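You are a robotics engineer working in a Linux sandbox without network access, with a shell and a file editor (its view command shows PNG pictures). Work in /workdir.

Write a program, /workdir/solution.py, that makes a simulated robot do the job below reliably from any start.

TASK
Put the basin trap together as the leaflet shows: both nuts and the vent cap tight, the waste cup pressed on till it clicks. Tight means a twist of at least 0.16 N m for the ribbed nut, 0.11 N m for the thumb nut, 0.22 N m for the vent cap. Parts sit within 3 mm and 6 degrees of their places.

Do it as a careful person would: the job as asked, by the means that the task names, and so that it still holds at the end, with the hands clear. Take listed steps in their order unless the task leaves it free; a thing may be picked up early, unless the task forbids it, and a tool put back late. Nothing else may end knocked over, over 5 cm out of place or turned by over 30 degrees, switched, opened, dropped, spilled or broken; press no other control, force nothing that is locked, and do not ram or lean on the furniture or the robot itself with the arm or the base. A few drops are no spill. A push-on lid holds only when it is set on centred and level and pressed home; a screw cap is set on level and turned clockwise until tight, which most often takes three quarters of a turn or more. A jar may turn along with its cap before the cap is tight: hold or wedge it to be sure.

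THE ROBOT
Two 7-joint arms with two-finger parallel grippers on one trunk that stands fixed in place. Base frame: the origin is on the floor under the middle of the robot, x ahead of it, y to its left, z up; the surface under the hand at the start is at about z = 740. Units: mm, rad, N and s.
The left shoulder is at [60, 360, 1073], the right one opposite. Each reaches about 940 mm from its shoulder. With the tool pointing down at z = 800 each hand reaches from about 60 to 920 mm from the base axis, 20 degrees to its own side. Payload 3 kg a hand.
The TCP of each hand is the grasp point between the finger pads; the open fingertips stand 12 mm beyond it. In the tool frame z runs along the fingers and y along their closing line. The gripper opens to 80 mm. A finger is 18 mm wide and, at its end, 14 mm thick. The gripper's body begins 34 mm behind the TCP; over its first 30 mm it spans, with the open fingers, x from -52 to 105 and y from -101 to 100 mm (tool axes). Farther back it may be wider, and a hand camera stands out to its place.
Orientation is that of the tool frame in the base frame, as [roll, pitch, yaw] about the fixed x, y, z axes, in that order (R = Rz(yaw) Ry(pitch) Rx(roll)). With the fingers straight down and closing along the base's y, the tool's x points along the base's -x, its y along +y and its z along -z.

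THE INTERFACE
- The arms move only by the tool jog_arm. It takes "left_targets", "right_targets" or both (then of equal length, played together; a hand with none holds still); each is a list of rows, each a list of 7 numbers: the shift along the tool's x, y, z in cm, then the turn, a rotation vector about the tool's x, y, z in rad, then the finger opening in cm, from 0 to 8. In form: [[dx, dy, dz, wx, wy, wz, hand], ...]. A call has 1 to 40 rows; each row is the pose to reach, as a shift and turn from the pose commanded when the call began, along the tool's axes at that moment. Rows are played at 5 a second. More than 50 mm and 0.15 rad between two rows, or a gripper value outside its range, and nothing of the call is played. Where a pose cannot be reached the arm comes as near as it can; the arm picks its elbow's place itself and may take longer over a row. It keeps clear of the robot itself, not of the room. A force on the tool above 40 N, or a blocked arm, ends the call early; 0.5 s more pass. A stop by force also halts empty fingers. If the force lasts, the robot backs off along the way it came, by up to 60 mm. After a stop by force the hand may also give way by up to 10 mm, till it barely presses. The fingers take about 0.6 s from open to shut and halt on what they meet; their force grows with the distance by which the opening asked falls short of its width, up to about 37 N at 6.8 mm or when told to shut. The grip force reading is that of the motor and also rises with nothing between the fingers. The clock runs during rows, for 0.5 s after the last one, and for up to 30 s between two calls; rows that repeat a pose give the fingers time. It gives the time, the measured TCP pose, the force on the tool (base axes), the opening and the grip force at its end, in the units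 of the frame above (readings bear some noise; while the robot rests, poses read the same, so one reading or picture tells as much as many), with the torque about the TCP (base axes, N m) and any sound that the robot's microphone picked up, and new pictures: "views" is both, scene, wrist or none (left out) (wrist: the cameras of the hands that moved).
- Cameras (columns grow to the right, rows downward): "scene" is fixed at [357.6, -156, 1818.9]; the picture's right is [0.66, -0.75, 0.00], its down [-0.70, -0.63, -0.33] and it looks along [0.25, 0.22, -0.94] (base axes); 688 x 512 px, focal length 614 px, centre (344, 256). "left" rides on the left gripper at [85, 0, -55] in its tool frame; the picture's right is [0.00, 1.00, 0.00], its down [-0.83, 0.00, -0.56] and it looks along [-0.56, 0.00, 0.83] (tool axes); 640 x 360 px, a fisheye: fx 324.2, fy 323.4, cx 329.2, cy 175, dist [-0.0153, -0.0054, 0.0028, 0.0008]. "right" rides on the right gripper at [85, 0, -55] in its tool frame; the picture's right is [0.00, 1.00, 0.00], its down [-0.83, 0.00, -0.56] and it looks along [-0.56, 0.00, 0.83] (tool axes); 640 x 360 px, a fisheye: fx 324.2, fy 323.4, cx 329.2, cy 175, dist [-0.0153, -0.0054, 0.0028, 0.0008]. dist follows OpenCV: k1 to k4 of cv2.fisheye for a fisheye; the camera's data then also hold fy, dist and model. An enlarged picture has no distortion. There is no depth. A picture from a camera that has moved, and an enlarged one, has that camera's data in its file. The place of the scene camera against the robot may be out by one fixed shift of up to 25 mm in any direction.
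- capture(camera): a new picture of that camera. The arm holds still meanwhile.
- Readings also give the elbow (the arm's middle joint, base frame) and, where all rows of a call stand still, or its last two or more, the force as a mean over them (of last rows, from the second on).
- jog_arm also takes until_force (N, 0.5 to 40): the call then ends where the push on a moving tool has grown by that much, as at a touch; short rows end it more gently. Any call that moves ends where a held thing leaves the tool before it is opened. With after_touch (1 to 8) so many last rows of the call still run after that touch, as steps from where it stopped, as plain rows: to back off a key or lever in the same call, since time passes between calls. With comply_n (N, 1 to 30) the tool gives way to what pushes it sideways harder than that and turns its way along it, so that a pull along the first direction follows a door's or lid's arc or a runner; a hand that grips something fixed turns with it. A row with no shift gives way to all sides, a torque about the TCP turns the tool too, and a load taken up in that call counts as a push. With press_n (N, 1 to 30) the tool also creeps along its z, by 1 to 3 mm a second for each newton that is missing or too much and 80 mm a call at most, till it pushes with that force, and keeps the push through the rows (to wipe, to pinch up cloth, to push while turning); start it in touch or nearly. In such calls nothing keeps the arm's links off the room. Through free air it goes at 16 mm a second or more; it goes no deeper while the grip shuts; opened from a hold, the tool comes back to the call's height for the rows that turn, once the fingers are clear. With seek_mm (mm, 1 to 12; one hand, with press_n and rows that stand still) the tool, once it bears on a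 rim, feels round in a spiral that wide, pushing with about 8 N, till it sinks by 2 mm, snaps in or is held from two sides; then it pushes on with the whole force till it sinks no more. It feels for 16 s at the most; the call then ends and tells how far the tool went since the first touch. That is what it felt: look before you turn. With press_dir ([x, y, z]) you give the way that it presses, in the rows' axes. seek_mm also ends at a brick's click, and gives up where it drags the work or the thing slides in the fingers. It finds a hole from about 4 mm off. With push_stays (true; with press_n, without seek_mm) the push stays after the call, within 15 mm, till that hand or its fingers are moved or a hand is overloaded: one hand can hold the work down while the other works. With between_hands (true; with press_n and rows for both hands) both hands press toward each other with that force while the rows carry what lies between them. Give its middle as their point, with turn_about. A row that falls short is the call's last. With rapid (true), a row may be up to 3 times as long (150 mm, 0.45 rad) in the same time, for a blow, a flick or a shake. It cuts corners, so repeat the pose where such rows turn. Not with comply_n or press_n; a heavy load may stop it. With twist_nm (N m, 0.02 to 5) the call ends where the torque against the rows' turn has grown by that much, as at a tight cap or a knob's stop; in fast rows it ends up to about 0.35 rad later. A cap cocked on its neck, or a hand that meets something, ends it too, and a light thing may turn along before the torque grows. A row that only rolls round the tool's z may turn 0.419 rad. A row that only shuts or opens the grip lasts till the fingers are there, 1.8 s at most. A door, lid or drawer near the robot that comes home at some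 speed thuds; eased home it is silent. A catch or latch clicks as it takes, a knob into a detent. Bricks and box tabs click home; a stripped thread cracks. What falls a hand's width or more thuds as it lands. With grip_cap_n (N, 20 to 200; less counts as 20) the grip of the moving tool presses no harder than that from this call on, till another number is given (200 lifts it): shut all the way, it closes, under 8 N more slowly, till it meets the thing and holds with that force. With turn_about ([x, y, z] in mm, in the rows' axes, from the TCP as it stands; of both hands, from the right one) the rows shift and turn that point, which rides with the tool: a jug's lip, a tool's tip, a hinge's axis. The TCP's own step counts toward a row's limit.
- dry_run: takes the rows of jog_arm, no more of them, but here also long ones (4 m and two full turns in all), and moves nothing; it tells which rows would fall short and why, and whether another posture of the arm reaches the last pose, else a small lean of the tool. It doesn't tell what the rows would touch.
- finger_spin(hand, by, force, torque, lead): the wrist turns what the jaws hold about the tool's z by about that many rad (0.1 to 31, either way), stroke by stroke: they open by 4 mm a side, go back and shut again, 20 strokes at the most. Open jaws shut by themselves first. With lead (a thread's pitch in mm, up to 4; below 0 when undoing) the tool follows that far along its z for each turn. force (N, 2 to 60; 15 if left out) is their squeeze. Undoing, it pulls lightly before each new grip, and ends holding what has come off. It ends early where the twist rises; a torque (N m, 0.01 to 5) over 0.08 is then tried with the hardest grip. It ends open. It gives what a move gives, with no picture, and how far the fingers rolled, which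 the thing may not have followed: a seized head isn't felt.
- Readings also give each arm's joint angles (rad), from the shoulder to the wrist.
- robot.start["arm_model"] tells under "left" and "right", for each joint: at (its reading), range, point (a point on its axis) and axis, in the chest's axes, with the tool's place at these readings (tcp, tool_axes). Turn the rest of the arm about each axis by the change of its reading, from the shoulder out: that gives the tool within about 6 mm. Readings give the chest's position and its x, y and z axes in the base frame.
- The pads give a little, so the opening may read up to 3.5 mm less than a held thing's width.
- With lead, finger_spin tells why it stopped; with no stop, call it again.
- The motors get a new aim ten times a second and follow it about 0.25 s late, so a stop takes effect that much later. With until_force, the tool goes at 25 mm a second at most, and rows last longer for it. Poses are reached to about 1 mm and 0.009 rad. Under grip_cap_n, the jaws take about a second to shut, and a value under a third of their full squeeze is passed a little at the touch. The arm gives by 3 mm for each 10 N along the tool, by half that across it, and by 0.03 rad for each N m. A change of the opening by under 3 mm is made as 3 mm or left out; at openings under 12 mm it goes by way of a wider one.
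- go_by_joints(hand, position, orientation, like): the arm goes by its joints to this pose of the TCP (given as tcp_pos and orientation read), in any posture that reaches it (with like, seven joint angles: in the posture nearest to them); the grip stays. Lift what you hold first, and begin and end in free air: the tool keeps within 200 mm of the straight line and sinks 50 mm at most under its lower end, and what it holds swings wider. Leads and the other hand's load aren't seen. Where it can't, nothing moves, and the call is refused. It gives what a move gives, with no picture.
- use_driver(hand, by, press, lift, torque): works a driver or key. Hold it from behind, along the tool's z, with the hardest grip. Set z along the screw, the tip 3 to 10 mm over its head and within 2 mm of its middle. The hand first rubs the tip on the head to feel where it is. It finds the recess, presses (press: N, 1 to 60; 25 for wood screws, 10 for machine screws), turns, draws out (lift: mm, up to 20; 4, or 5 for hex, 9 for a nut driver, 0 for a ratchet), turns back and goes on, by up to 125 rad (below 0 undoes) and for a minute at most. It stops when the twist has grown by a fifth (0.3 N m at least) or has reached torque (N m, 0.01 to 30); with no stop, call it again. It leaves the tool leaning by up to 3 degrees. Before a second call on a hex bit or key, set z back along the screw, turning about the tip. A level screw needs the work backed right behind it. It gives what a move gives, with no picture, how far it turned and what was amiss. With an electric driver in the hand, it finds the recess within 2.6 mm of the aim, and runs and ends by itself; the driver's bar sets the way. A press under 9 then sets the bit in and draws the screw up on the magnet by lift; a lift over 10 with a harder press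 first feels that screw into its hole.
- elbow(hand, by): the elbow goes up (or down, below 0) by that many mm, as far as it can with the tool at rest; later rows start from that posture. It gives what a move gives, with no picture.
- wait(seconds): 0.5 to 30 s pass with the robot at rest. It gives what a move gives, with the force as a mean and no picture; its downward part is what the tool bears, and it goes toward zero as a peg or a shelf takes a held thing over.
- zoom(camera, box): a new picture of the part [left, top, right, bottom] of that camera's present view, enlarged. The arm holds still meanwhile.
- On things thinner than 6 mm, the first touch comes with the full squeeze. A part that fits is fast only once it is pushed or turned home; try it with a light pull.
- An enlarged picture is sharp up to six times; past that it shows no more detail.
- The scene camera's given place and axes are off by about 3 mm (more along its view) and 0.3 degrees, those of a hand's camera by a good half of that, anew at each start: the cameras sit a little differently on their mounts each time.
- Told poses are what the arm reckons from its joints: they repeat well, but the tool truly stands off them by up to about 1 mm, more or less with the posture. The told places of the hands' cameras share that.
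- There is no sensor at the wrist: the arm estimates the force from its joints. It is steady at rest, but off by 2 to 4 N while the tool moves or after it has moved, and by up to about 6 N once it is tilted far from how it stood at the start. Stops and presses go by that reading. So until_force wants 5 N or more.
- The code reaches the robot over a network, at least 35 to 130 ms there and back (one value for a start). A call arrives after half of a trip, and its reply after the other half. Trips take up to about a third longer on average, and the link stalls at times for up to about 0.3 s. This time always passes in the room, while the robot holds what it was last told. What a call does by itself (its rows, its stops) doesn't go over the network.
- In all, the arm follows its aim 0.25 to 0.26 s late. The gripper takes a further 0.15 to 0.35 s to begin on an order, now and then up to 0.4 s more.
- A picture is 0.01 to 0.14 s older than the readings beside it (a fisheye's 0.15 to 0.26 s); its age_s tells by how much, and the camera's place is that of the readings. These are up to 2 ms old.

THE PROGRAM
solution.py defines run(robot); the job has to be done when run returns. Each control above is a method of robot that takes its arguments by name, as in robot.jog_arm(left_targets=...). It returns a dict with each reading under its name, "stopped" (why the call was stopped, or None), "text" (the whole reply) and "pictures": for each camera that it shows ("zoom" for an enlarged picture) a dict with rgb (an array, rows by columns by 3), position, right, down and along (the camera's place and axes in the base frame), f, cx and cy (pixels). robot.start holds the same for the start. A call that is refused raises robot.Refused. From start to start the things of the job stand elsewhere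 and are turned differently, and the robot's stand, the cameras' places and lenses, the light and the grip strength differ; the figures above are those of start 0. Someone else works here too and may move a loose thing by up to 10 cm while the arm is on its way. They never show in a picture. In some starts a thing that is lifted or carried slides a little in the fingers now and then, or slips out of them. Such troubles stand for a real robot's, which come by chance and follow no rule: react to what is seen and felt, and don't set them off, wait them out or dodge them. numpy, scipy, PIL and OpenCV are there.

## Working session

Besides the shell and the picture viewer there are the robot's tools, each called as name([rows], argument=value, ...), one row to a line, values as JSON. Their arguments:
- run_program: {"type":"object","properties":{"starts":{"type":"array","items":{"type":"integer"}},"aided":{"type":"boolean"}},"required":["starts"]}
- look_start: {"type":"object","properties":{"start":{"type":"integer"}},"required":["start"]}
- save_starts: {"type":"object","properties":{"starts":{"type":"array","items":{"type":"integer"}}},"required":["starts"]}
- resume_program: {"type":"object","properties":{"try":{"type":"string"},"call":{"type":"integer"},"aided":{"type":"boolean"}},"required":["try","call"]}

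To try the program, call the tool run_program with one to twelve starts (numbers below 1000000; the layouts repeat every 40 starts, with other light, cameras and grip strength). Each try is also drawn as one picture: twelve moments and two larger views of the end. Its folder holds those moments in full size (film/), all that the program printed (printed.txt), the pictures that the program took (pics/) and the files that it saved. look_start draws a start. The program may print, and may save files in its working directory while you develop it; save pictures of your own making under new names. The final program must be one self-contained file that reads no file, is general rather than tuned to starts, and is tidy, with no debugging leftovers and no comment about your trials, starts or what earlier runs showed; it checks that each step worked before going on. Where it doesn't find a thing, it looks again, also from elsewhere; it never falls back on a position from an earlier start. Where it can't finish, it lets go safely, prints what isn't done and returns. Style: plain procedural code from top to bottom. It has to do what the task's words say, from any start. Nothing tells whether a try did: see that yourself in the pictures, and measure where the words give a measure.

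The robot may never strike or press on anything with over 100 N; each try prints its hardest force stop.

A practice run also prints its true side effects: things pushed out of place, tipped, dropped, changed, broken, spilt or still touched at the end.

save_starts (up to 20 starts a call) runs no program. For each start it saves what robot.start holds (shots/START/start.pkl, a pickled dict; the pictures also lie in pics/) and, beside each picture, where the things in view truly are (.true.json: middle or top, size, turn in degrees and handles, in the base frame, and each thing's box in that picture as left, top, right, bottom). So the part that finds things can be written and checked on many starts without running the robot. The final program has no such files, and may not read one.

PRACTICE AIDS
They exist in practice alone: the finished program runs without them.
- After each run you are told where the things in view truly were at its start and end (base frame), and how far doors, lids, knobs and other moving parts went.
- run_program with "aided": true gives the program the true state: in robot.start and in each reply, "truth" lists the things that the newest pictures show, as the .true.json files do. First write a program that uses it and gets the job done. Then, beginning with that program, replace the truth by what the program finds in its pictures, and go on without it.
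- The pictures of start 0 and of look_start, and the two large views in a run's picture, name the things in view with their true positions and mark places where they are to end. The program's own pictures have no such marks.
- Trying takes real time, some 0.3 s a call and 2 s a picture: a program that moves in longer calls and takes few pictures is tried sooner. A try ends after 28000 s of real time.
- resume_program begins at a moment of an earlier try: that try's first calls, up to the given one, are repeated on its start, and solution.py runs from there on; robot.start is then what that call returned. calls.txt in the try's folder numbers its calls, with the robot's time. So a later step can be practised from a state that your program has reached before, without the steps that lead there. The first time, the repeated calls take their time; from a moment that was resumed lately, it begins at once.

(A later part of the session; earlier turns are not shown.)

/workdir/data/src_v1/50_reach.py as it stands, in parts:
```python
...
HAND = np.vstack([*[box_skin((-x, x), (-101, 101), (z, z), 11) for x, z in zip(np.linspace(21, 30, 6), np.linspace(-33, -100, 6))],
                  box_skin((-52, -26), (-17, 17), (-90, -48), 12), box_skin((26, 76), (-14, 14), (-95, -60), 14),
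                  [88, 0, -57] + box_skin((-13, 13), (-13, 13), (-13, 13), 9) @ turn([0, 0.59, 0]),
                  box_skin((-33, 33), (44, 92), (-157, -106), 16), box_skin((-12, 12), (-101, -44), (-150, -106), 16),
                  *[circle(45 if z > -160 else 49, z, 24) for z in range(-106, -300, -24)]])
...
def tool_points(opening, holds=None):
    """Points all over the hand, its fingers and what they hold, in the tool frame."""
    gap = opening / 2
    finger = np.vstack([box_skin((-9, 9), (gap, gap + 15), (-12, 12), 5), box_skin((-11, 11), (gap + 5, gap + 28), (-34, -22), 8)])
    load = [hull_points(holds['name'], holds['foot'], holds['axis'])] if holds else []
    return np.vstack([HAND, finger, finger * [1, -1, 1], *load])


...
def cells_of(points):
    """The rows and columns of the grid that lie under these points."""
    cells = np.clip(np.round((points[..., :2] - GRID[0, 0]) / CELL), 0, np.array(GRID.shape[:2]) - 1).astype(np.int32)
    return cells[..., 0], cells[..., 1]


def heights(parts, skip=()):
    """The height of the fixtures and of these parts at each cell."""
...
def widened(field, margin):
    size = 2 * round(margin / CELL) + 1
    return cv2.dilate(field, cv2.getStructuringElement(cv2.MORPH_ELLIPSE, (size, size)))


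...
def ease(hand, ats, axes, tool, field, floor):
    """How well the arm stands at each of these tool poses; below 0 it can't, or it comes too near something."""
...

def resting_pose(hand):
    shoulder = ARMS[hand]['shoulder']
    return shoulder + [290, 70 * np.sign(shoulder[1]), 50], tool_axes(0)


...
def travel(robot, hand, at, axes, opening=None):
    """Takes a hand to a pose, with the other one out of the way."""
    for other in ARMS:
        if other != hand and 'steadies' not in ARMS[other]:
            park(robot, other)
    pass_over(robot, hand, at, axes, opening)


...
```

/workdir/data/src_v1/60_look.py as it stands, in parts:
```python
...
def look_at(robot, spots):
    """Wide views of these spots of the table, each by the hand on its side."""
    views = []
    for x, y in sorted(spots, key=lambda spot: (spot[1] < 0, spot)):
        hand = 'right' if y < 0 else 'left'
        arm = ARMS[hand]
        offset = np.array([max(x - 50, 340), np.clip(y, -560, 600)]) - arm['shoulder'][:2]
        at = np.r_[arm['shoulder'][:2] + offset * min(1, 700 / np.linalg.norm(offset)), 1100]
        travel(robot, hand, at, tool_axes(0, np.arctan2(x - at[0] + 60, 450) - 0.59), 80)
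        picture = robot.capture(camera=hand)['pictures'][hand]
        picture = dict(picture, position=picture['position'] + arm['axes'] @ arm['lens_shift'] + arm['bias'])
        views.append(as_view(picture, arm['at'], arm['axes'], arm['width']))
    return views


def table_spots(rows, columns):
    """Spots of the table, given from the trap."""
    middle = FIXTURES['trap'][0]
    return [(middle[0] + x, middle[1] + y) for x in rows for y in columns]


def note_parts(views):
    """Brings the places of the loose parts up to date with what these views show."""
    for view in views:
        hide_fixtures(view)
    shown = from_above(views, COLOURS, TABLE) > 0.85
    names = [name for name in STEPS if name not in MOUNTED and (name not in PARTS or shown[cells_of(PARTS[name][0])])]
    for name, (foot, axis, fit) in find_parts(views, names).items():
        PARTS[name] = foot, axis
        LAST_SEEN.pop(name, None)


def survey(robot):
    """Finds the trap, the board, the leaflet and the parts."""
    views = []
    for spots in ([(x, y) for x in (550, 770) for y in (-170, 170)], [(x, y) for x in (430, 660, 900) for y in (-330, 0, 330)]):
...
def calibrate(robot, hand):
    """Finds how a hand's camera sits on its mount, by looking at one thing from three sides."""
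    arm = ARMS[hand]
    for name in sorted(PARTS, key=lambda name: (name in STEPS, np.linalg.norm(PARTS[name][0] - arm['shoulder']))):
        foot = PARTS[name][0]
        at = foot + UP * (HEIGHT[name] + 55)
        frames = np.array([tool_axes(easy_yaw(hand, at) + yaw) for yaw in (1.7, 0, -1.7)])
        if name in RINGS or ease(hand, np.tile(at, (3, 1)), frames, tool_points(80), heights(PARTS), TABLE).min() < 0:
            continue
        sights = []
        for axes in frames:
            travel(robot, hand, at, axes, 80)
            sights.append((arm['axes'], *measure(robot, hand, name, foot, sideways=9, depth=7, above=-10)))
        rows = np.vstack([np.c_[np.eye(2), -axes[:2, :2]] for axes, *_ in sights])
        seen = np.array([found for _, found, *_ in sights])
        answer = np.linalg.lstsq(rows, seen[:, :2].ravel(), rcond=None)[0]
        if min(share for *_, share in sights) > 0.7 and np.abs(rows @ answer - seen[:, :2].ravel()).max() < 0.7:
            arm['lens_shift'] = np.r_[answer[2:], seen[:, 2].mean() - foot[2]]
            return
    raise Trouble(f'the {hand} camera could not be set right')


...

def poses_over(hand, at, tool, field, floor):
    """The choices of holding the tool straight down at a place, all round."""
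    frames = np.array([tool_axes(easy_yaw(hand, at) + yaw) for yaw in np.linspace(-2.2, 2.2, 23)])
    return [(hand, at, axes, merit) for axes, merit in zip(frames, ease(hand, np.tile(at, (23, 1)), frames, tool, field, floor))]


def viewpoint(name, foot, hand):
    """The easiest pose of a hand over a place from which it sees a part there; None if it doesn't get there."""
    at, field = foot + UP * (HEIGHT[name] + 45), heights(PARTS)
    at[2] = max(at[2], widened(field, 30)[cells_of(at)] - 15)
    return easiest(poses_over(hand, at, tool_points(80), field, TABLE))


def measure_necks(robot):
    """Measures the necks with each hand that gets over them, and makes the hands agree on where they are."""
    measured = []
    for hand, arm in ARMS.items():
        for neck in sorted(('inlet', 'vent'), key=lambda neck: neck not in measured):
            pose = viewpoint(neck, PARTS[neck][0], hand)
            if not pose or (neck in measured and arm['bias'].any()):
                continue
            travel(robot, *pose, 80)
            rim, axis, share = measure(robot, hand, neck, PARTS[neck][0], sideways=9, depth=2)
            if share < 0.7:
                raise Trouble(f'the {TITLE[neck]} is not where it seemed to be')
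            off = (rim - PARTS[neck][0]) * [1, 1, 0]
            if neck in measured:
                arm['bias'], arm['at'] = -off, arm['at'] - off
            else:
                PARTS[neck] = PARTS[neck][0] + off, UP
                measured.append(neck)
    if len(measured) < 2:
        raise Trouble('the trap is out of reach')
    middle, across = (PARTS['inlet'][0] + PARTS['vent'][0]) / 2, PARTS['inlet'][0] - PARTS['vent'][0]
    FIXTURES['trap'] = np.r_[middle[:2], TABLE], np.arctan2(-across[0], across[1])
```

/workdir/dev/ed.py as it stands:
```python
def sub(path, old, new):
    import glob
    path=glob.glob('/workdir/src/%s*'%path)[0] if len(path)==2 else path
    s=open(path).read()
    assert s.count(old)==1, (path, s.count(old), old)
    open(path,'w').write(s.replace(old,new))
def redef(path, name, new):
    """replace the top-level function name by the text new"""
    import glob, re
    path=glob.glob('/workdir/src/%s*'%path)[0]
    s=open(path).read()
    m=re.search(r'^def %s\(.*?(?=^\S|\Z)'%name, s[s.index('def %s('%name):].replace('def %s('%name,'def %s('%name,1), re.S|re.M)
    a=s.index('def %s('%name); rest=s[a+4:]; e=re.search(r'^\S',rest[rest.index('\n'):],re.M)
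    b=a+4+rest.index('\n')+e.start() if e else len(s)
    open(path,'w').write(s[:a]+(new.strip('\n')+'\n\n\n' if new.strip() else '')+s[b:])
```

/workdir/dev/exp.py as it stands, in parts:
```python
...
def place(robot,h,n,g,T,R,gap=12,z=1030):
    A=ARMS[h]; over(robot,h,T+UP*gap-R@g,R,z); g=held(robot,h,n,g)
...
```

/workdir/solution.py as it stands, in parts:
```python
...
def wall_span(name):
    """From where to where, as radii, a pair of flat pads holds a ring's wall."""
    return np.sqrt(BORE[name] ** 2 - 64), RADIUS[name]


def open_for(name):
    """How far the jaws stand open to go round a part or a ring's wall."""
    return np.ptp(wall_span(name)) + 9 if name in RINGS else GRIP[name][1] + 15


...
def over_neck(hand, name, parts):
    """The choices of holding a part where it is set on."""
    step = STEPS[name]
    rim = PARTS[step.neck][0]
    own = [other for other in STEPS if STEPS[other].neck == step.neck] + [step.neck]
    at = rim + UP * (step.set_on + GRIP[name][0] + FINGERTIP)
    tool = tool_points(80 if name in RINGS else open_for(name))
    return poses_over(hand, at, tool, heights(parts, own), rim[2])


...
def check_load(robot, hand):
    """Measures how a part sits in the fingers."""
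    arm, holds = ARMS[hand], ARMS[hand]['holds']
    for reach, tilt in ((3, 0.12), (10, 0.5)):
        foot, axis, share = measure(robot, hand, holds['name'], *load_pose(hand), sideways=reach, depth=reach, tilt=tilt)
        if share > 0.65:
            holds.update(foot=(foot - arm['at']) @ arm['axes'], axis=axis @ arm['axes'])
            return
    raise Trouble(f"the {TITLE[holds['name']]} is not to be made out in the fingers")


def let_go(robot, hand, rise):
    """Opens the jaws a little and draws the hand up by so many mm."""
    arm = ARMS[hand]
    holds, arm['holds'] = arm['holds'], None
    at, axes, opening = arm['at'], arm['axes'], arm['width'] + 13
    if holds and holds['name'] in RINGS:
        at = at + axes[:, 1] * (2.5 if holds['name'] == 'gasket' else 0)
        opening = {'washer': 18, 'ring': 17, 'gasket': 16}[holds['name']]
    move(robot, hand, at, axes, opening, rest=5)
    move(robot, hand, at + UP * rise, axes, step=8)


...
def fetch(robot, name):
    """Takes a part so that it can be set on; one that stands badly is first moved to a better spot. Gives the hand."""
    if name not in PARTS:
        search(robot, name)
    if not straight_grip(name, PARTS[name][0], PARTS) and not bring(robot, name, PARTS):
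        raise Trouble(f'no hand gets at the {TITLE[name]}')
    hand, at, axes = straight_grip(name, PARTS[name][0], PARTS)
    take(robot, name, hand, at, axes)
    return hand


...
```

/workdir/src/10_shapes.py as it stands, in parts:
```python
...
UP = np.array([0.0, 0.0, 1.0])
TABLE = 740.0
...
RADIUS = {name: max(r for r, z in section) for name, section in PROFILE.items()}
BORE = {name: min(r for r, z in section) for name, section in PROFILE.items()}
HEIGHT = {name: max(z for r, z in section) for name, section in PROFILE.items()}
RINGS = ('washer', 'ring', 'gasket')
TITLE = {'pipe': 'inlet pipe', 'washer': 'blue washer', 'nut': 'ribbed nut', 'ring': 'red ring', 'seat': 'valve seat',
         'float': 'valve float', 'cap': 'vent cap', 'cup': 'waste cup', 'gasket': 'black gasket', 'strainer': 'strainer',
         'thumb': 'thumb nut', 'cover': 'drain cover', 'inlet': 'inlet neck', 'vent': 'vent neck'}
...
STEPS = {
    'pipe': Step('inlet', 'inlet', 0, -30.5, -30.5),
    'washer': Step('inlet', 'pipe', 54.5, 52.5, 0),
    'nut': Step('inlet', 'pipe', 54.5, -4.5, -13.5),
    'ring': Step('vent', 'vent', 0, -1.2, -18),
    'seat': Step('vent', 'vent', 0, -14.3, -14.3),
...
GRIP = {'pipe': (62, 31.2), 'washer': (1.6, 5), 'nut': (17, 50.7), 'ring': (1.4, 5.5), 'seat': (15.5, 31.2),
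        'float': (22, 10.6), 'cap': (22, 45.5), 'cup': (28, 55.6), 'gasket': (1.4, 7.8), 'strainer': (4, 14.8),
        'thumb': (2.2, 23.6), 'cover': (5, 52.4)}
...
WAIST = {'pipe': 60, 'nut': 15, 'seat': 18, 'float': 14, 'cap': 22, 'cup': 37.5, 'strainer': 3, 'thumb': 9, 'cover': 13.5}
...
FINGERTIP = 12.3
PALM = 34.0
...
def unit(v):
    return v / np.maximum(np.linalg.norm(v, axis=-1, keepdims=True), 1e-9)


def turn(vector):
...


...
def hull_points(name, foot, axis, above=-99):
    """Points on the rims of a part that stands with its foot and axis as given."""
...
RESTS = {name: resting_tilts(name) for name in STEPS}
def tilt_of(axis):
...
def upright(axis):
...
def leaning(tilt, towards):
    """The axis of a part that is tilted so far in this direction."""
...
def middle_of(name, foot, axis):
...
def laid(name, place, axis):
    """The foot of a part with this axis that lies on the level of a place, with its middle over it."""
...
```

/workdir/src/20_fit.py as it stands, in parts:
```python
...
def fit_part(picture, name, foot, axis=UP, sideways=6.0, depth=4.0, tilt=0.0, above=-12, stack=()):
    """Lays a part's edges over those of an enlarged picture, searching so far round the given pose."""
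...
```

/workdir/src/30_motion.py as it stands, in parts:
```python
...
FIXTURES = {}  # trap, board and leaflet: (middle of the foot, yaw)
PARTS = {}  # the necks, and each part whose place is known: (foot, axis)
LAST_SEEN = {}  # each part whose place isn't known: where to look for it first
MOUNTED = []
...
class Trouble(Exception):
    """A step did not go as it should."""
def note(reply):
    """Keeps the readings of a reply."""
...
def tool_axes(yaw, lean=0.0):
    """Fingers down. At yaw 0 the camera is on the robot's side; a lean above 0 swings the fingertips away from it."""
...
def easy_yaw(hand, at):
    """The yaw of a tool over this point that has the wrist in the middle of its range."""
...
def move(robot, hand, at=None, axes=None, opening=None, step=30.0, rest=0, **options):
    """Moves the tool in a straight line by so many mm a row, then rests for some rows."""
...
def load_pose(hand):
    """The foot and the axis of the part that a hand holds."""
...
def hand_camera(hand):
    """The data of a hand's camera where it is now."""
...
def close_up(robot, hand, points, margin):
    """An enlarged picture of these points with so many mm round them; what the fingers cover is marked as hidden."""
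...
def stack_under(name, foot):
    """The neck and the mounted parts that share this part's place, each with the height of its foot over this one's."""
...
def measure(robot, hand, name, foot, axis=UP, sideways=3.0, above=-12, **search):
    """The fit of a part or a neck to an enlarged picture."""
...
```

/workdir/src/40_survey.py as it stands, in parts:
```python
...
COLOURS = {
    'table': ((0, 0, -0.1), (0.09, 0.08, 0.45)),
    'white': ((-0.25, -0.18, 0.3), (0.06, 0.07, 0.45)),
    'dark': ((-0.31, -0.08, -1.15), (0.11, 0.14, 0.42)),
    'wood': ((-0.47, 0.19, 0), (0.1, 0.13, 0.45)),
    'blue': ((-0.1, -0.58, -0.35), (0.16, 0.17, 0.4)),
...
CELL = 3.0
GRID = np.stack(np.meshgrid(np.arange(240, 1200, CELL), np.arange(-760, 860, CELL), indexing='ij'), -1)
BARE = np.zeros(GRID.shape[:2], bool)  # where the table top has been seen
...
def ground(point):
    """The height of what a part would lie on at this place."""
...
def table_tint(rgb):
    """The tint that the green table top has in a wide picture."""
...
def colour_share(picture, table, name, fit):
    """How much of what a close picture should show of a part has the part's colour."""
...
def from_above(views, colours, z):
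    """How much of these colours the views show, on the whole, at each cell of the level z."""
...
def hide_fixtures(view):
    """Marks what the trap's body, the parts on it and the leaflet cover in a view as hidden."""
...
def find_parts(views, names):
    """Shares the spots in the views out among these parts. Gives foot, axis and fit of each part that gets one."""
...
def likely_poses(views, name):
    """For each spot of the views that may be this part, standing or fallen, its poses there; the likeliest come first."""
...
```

```bash
cd /workdir; python3 - <<'EOF'
import sys; sys.path.insert(0,'dev')
from ed import sub, redef
sub('10',"RINGS = ('washer', 'ring', 'gasket')\n","RINGS = ('washer', 'ring', 'gasket')\nEITHER_WAY_UP = (*RINGS, 'thumb')\n")
sub('30',"PARTS = {}  # the necks, and each part whose place is known: (foot, axis)\nLAST_SEEN = {}  # each part whose place isn't known: where to look for it first",
 "PARTS = {}  # the necks, and each part that has been seen and isn't held: (foot, axis)\nLAST_SEEN = {}  # each part whose place is in doubt: where to look for it first")
sub('50',"""def resting_pose(hand):""",'''Pose = namedtuple('Pose', 'hand at axes ease')


def easiest(poses):
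    """The easiest of these poses; None if the arm can take none of them."""
    return max((pose for pose in poses if pose.ease >= 0), key=lambda pose: pose.ease, default=None)


def poses_over(hand, at, tool, field, floor):
    """The choices of holding the tool straight down at a place, all round."""
    frames = np.array([tool_axes(easy_yaw(hand, at) + yaw) for yaw in np.linspace(-2.2, 2.2, 23)])
    return [Pose(hand, at, *choice) for choice in zip(frames, ease(hand, np.tile(at, (23, 1)), frames, tool, field, floor))]


def resting_pose(hand):''')
redef('60','easiest',''); redef('60','poses_over',''); redef('60','search','')
sub('60',"        picture = robot.capture(camera=hand)['pictures'][hand]\n","        picture = robot.capture(camera=hand)['pictures'][hand]\n        arm.setdefault('table tint', table_tint(picture['rgb']))\n")
redef('60','note_parts','''
def note_parts(views):
    """Brings the places of the loose parts up to date with what these views show. Those that have moved are in doubt."""
    for view in views:
        hide_fixtures(view)
    shown = from_above(views, COLOURS, TABLE) > 0.85
    names = [name for name in STEPS if name not in MOUNTED and (name not in PARTS or shown[cells_of(PARTS[name][0])])]
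    found = find_parts(views, names)
    for name in names:
        if name in PARTS and (name not in found or np.linalg.norm(found[name][0] - PARTS[name][0]) > 12):
            LAST_SEEN[name] = (found.get(name) or PARTS[name])[0]
        if name in found and (name in LAST_SEEN or name not in PARTS):
            PARTS[name] = found[name][:2]
''')
sub('60',"""        note_parts(views)
        if all(name in PARTS for name in STEPS):""","""        note_parts(views)
        LAST_SEEN.clear()
        if all(name in PARTS for name in STEPS):""")
sub('60',"""            sights.append((arm['axes'], *measure(robot, hand, name, foot, sideways=9, depth=7, above=-10)))
        rows = np.vstack([np.c_[np.eye(2), -axes[:2, :2]] for axes, *_ in sights])
        seen = np.array([found for _, found, *_ in sights])
""","""            sights.append((arm['axes'], measure(robot, hand, name, foot, sideways=9, depth=7, above=-10)))
        rows = np.vstack([np.c_[np.eye(2), -axes[:2, :2]] for axes, fit in sights])
        seen = np.array([fit.foot for axes, fit in sights])
""")
sub('60',"min(share for *_, share in sights)","min(fit.share for axes, fit in sights)")
redef('60','viewpoint','''
def viewpoint(name, foot, axis=UP):
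    """The easiest pose of each hand over a place from which it sees a part there, the easier one first."""
    at, field = middle_of(name, foot, axis), heights(PARTS)
    at[2] = max(hull_points(name, foot, axis)[:, 2].max() + 45, widened(field, 30)[cells_of(at)] - 15)
    poses = [easiest(poses_over(hand, at, tool_points(80), field, TABLE)) for hand in ARMS]
    return {pose.hand: pose for pose in sorted(filter(None, poses), key=lambda pose: -pose.ease)}
''')
sub('60',"pose = viewpoint(neck, PARTS[neck][0], hand)","pose = viewpoint(neck, PARTS[neck][0]).get(hand)")
sub('60',"""            travel(robot, *pose, 80)
            rim, axis, share = measure(robot, hand, neck, PARTS[neck][0], sideways=9, depth=2)
            if share < 0.7:""","""            travel(robot, hand, pose.at, pose.axes, 80)
            fit = measure(robot, hand, neck, PARTS[neck][0], sideways=9, depth=2)
            if fit.share < 0.7:""")
sub('60',"off = (rim - PARTS[neck][0])","off = (fit.foot - PARTS[neck][0])")
EOF
sed -i 's/viewpoint(/viewpoints(/' src/60_look.py
cat > src/65_search.py <<'EOF'
# ---------------------------------------------------------------- looking for a part that has gone astray

def forget(name):
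    """Notes that a part isn't where it was thought to be, and gives the trouble to raise."""
    foot, axis = PARTS.pop(name)
    LAST_SEEN[name] = middle_of(name, foot, axis)
    return Trouble(f'the {TITLE[name]} is not where it should be')


def examine(robot, hand, name, guesses, loose):
    """The fit that a close picture bears out best, starting from these guesses at a part's foot and axis; None if none."""
    picture = close_up(robot, hand, np.vstack([hull_points(name, *guess) for guess in guesses]), 12)
    fits = [fit_part(picture, name, foot, axis, 8, 5, 0.3 * (loose or abs(axis[2]) < 0.99), -99, stack_under(name, foot))
            for foot, axis in guesses]
    for fit in sorted(fits, key=lambda fit: -fit.support):
        if fit.share > 0.72 and colour_share(picture, ARMS[hand]['table tint'], name, fit) > 0.35:
            return fit


def found(name, fit):
    foot, axis = fit.foot, fit.axis
    if name in EITHER_WAY_UP and axis[2] < 0:
        foot, axis = foot + axis * HEIGHT[name], -axis
    PARTS[name] = foot, axis
    LAST_SEEN.pop(name)


def find_on_neck(robot, name):
    """Looks for a part on its neck, from where it belongs up to where it may have caught."""
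    step = STEPS[name]
    rim = PARTS[step.neck][0]
    guesses = [(rim + UP * z, UP) for z in np.arange(step.home, max(step.set_on, step.home) + 12, 8)]
    if name in RINGS:
        for towards in np.radians(np.arange(0, 360, 45)):
            axis = leaning(0.45, towards)
            guesses.append((rim + UP * (step.set_on - 5) + 2 * axis * [1, 1, 0], axis))
    for pose in viewpoints(name, rim + UP * step.set_on).values():
        travel(robot, pose.hand, pose.at, pose.axes, 80)
        fit = examine(robot, pose.hand, name, guesses, True)
        if fit:
            return fit


def find_on_table(robot, name, spots):
    """Looks for a part, standing or fallen, in wide views of these spots, and then closely where it seems to be."""
    views = look_at(robot, spots)
    note_parts(views)
    PARTS.pop(name, None)
    for poses in likely_poses(views, name)[:3]:
        guesses = [(foot, axis) for k, (foot, axis, fit) in enumerate(poses) if k < 3 or abs(axis[2]) > 0.99]
        guesses += [(foot + axis * HEIGHT[name], -axis) for foot, axis in guesses if abs(axis[2]) < 0.99]
        for pose in list(viewpoints(name, *guesses[0]).values())[:1]:
            travel(robot, pose.hand, pose.at, pose.axes, 80)
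            fit = examine(robot, pose.hand, name, guesses, False)
            if fit:
                middle = middle_of(name, fit.foot, fit.axis)
                rests = laid(name, np.r_[middle[:2], ground(middle)], fit.axis)
                return fit._replace(foot=rests) if abs(rests[2] - fit.foot[2]) < 3 else fit


def search(robot, name):
    """Looks for a part where it was last seen, then all over the table."""
    x, y = place = LAST_SEEN[name][:2]
    PARTS.pop(name, None)
    at_neck = np.linalg.norm(place - PARTS[STEPS[name].neck][0][:2]) < 60 and all(n in MOUNTED for n in steps_before(name))
    fit = (at_neck and find_on_neck(robot, name)
           or find_on_table(robot, name, [(x - 70, y - 70), (x - 70, y + 70), (x + 110, y)])
           or find_on_table(robot, name, table_spots((-120, 110), (-450, -150, 150, 450))))
    if not fit:
        raise Trouble(f'the {TITLE[name]} is not to be seen')
    found(name, fit)


EOF
cat > src/70_take.py <<'EOF'
# ---------------------------------------------------------------- taking and putting down

LEANS = np.linspace(-1.1, 0.8, 20)


def wall_span(name):
    """From where to where, as radii, a pair of flat pads holds a ring's wall."""
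    return np.sqrt(BORE[name] ** 2 - 64), RADIUS[name]


def grip_width(name, axis):
    return GRIP[name][1] if name in RINGS or upright(axis) else 2 * RADIUS[name] - 0.8


def open_for(name, axis=UP):
    """How far the jaws stand open to go round a part or a ring's wall."""
    if name in RINGS:
        return np.ptp(wall_span(name)) + (9 if upright(axis) else 14)
    return min(grip_width(name, axis) + (15 if upright(axis) else 22), 80)


def on_neck(name, foot):
    rim = PARTS[STEPS[name].neck][0]
    return np.linalg.norm((foot - rim)[:2]) < 25 and foot[2] > rim[2] - 45


def neck_and_parts(name):
    """The neck of a part and all parts that go on it."""
    return [STEPS[name].neck] + [other for other in STEPS if STEPS[other].neck == STEPS[name].neck]


def grip_place(name, foot, axis, axes, lift=0.0):
    """Where the tool holds a part when it has these axes. A tilted ring is taken at its high side."""
    pointing, closing = axes[:, 2], axes[:, 1]
    lowest = FINGERTIP * -pointing[2] + 9 * np.hypot(*pointing[:2])
    if name in RINGS:
        side = closing if upright(axis) or closing @ axis < 0 else -closing
        return foot + unit(side - axis * (side @ axis)) * np.mean(wall_span(name)) + UP * (GRIP[name][0] + lowest)
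    if upright(axis):
        return foot + axis * GRIP[name][0] + UP * lowest - 4 * pointing * [1, 1, 0]
    at, z = foot + axis * WAIST[name] - 3 * pointing, hull_points(name, foot, axis)[:, 2]
    return np.r_[at[:2], max(at[2], z.min() + 1.5 + lift + lowest, z.max() - 30)]


def grips(hand, name, foot, axis, parts, leans):
    """The choices of gripping a part that lies among these other parts."""
    yaws = easy_yaw(hand, foot) + np.linspace(-2.5, 2.5, 51 if len(leans) == 1 else 26)
    if np.hypot(*axis[:2]) > 0.15:
        yaws = np.arctan2(axis[1], axis[0]) + np.array([0, np.pi]) + np.pi / 2 * (name in RINGS)
    lifts = [0, 12] if not upright(axis) and RADIUS[name] > 15 and name not in RINGS else [0]
    ways = [(tool_axes(yaw, lean), lift) for lean in leans for yaw in yaws for lift in lifts if not lift or abs(lean) < 0.01]
    ats, frames = np.array([grip_place(name, foot, axis, *way) for way in ways]), np.array([way[0] for way in ways])
    field, floor = heights(parts, [name]), min(ground(foot), hull_points(name, foot, axis)[:, 2].min() + 3)
    if on_neck(name, foot):
        field, floor = heights(parts, neck_and_parts(name)), ats[:, 2].min() - FINGERTIP - 0.2
    merits = ease(hand, ats, frames, tool_points(open_for(name, axis) + 4), field, floor)
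    behind = ((hull_points(name, foot, axis) - ats[:, None]) @ frames)[..., 2].min(1) < 2.5 - PALM
    return [Pose(hand, at, axes, merit - 4 * abs(axes[2, 0]) - lift / 4)
            for at, (axes, lift), merit, bad in zip(ats, ways, merits, behind) if not bad]


def over_neck(hand, name, parts):
    """The choices of holding a part where it is set on."""
    rim = PARTS[STEPS[name].neck][0]
    at = rim + UP * (STEPS[name].set_on + GRIP[name][0] + FINGERTIP)
    tool = tool_points(open_for(name))
    if name in RINGS:
        tool = (tool_points(40) + [0, np.mean(wall_span(name)), 0]) @ turn([HOOK[name], 0, 0]).T
        tool = np.vstack([tool, tool * [1, -1, 1]])
    return poses_over(hand, at + UP * 8 * (name in RINGS), tool, heights(parts, neck_and_parts(name)), rim[2])


def straight_grip(name, foot, axis, parts):
    """The easiest grip from straight above by a hand that also gets to the part's neck, if the part can be set on so."""
    options = []
    for hand in ARMS:
        there = easiest(over_neck(hand, name, parts))
        if there and (upright(axis) or name in RINGS):
            options += [grip._replace(ease=min(grip.ease, there.ease) + 0.3 * max(grip.ease, there.ease))
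                        for grip in grips(hand, name, foot, axis, parts, [0]) if grip.ease >= 0]
    return easiest(options)


def hold_of(name, at, axes):
    """How a part that stands as noted would sit in the tool."""
    foot, axis = PARTS[name]
    return {'name': name, 'foot': (foot - at) @ axes, 'axis': axis @ axes, 'width': grip_width(name, axis)}


def aim_at(robot, name, grip):
    """Looks at a part from over a grip, and gives the grip as it suits the part's true place."""
    (foot, axis), level = PARTS[name], abs(PARTS[name][1][2]) > 0.99
    fit = measure(robot, grip.hand, name, foot, axis, sideways=9, depth=1.5, tilt=0 if level else 0.2, above=-99)
    if fit.share < 0.7:
        raise forget(name)
    yaw = turn(UP * (0 if level else np.arctan2(*fit.axis[1::-1]) - np.arctan2(*axis[1::-1])))
    middle, eye = middle_of(name, foot, axis), hand_camera(grip.hand)['position']
    sight = middle_of(name, fit.foot, fit.axis) - eye
    seen = eye + sight * (middle[2] - eye[2]) / sight[2]
    PARTS[name] = seen + yaw @ (foot - middle), yaw @ axis
    return grip._replace(at=seen + yaw @ (grip.at - middle), axes=yaw @ grip.axes)


def take(robot, name, grip):
    """Grips a part and lifts it."""
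    hand, arm, axis = grip.hand, ARMS[grip.hand], PARTS[name][1]
    over = max(hull_points(name, *PARTS[name])[:, 2].max() + FINGERTIP + 18 - grip.at[2], 25)
    travel(robot, hand, grip.at + UP * over, grip.axes, open_for(name, axis))
    _, at, axes, _ = aim_at(robot, name, grip)
    move(robot, hand, at + UP * (over - 12), axes, rest=1)
    if name in RINGS:
        stopped = move(robot, hand, at - UP * 5, axes, step=4, until_force=5)['stopped']
        touched = arm['at'][2] + GRIP[name][0] - at[2] if stopped else 0
        at = at + UP * touched
        clear = touched < 3.5 and not move(robot, hand, at, axes, rest=2)['stopped']
    else:
        move(robot, hand, at, axes, step=5, rest=2, until_force=8)
        clear = arm['at'][2] < at[2] + 2.5
    if clear:
        move(robot, hand, at, axes, 0, rest=4, grip_cap_n=20 if name in RINGS else 200)
    if not clear or abs(arm['width'] - grip_width(name, axis)) > 2.6:
        move(robot, hand, opening=open_for(name, axis), rest=3)
        move(robot, hand, at + UP * over, axes, step=8)
        raise forget(name)
    arm['holds'] = dict(hold_of(name, arm['at'], arm['axes']), width=arm['width'])
    del PARTS[name]
    if move(robot, hand, at + UP * 25, axes, step=8, until_force=25 if on_neck(name, at) else None)['stopped']:
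        LAST_SEEN[name] = at
        let_go(robot, hand, over)
        raise Trouble(f'the {TITLE[name]} is stuck')


def check_load(robot, hand):
    """Measures how a part sits in the fingers."""
    arm, holds = ARMS[hand], ARMS[hand]['holds']
    for reach, tilt in ((3, 0.12), (10, 0.5)):
        fit = measure(robot, hand, holds['name'], *load_pose(hand), sideways=reach, depth=reach, tilt=tilt)
        if fit.share > 0.65:
            holds.update(foot=(fit.foot - arm['at']) @ arm['axes'], axis=fit.axis @ arm['axes'])
            return
    raise Trouble(f"the {TITLE[holds['name']]} is not to be made out in the fingers")


def let_go(robot, hand, rise):
    """Opens the jaws a little and draws the hand up by so many mm."""
    arm = ARMS[hand]
    holds, arm['holds'] = arm['holds'], None
    at, axes, opening = arm['at'], arm['axes'], arm['width'] + 13
    if holds and holds['name'] in RINGS:
        at = at - axes[:, 1] * np.sign(holds['foot'][1]) * (2.5 if holds['name'] == 'gasket' else 0)
        opening = {'washer': 18, 'ring': 17, 'gasket': 16}[holds['name']]
    move(robot, hand, at, axes, opening, rest=5)
    move(robot, hand, at + UP * rise, axes, step=8)


def free_spots(name, near):
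    """Places on the bare table with room for a part and the fingers round it; the nearest and handiest come first."""
    free = (cv2.morphologyEx(BARE.astype(np.uint8), cv2.MORPH_CLOSE, np.ones((25, 25), np.uint8)) > 0) & (heights(PARTS, [name]) <= TABLE)
    room_round = cv2.distanceTransform(np.pad(free, 1).astype(np.uint8), cv2.DIST_L2, 3)[1:-1:10, 1:-1:10] * CELL
    wide = room_round > RADIUS[name] + 40
    spots, rim = GRID[::10, ::10][wide], PARTS[STEPS[name].neck][0]
    cost = (np.linalg.norm(spots - near[:2], axis=1) + 2 * np.linalg.norm(spots - rim[:2] + [150, 0], axis=1)
            - 3 * np.minimum(room_round[wide], 110))
    return [np.r_[spot, TABLE] for spot in spots[np.argsort(cost)]]


def landing(holds, lean):
    """For a held part that is put down at this lean: the height of the tool over the table, and how badly it turns out.

    That is infinite where the hand would meet the table."""
    name, axes = holds['name'], tool_axes(0, lean)
    part = (hull_points(name, holds['foot'], holds['axis']) @ axes[2]).min()
    fingers = FINGERTIP * np.cos(lean) + 9 * abs(np.sin(lean))
    height, tilt = max(-part, fingers + 1), tilt_of(axes @ holds['axis'])
    rest = RESTS[name][round(np.degrees(tilt))]
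    near = RESTS[name][np.clip(round(np.degrees(tilt)) + np.array([-8, 8]), 0, 180)]
    cost = 30 * near.max() + 12 * abs(tilt - rest) + (height + part) / 3 + abs(lean)
    return height, cost if height + (HAND @ axes[2]).min() > 5 else np.inf


def stand(hand, holds, spot, lean):
    """The easiest pose at this lean in which a hand puts a part on a spot."""
    frames = np.array([tool_axes(easy_yaw(hand, spot) + yaw, lean) for yaw in np.linspace(-2.3, 2.3, 13)])
    ats = spot + UP * landing(holds, lean)[0] - frames @ middle_of(holds['name'], holds['foot'], holds['axis']) * [1, 1, 0]
    merits = ease(hand, ats + UP, frames, tool_points(holds['width'] + 15, holds), heights(PARTS, [holds['name']]), TABLE)
    return easiest(Pose(hand, *choice) for choice in zip(ats, frames, merits))


def put_down(robot, down):
    """Puts the part that a hand holds on the table."""
    arm, name = ARMS[down.hand], ARMS[down.hand]['holds']['name']
    travel(robot, down.hand, down.at + UP * 20, down.axes)
    move(robot, down.hand, down.at - UP * 5, down.axes, step=4, until_force=6)
    foot, axis = load_pose(down.hand)
    let_go(robot, down.hand, max(hull_points(name, foot, axis)[:, 2].max() + 30 - arm['at'][2], 25))
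    PARTS[name] = np.r_[foot[:2], TABLE], UP
    if tilt_of(axis) > 0.3:
        LAST_SEEN[name] = middle_of(name, foot, axis)


def bring(robot, name, later):
    """Puts a part more upright if it has fallen, and on a spot where it can be taken from straight above,
    also once the parts stand as in later. Tells whether a way to do so was found."""
    foot, axis = PARTS[name]
    leans = [0] if name in RINGS or on_neck(name, foot) else LEANS
    best = {}
    for grip in sorted((grip for hand in ARMS for grip in grips(hand, name, foot, axis, PARTS, leans)), key=lambda grip: grip.ease):
        if grip.ease >= 0:
            best[grip.hand, *np.round(axis @ grip.axes, 2)] = grip, hold_of(name, grip.at, grip.axes)
    ways = [(landing(holds, lean)[1] - grip.ease / 2, grip, holds, lean) for grip, holds in best.values() for lean in LEANS]
    ways = sorted((way for way in ways if way[0] < np.inf), key=lambda way: way[0])
    handy = (spot for spot in free_spots(name, foot)[:60] if straight_grip(name, spot, UP, later))
    spots = [spot for _, spot in zip(range(8), handy)] if ways else []
    for cost, grip, holds, lean in ways[:40]:
        for spot in spots:
            if stand(grip.hand, holds, spot, lean):
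                take(robot, name, grip)
                put_down(robot, stand(grip.hand, ARMS[grip.hand]['holds'], spot, lean) or stand(grip.hand, holds, spot, lean))
                return True
    return False


def fetch(robot, name):
    """Takes a part so that it can be set on; one that has fallen or stands badly is first put right. Gives the hand."""
    for _ in range(5):
        if name in LAST_SEEN:
            search(robot, name)
        grip = straight_grip(name, *PARTS[name], PARTS)
        if grip:
            take(robot, name, grip)
            return grip.hand
        if not bring(robot, name, PARTS):
            LAST_SEEN[name] = middle_of(name, *PARTS[name])
            break
    raise Trouble(f'no hand gets at the {TITLE[name]}')


def clear_away(robot):
    """Puts whatever a hand still holds on the table."""
    for hand, arm in ARMS.items():
        if arm['holds']:
            lean = min(LEANS, key=lambda lean: landing(arm['holds'], lean)[1])
            downs = (stand(hand, arm['holds'], spot, lean) for spot in free_spots(arm['holds']['name'], arm['at'])[:60])
            down = next(filter(None, downs), None)
            if not down:
                raise Trouble(f"there is no room to put the {TITLE[arm['holds']['name']]} down")
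            put_down(robot, down)


EOF
python3 - <<'EOF'
import sys; sys.path.insert(0,'/workdir/dev')
from ed import sub, redef
sub('10',"FINGERTIP = 12.3\n","# A ring is tipped by so much as it goes on, so that its far side hooks over first.\nHOOK = {'washer': 0.11, 'ring': 0.11, 'gasket': 0.0}\nFINGERTIP = 12.3\n")
sub('10',"""

# ---------------------------------------------------------------- geometry
""","""

def steps_before(name):
    return list(STEPS)[:list(STEPS).index(name)]


# ---------------------------------------------------------------- geometry
""")
sub('30',"reply = note(robot.jog_arm(**{hand + '_targets': rows}, **options))","reply = note(robot.jog_arm(**{hand + '_targets': rows}, **{key: value for key, value in options.items() if value}))")
EOF
```

```text
(no output)
```

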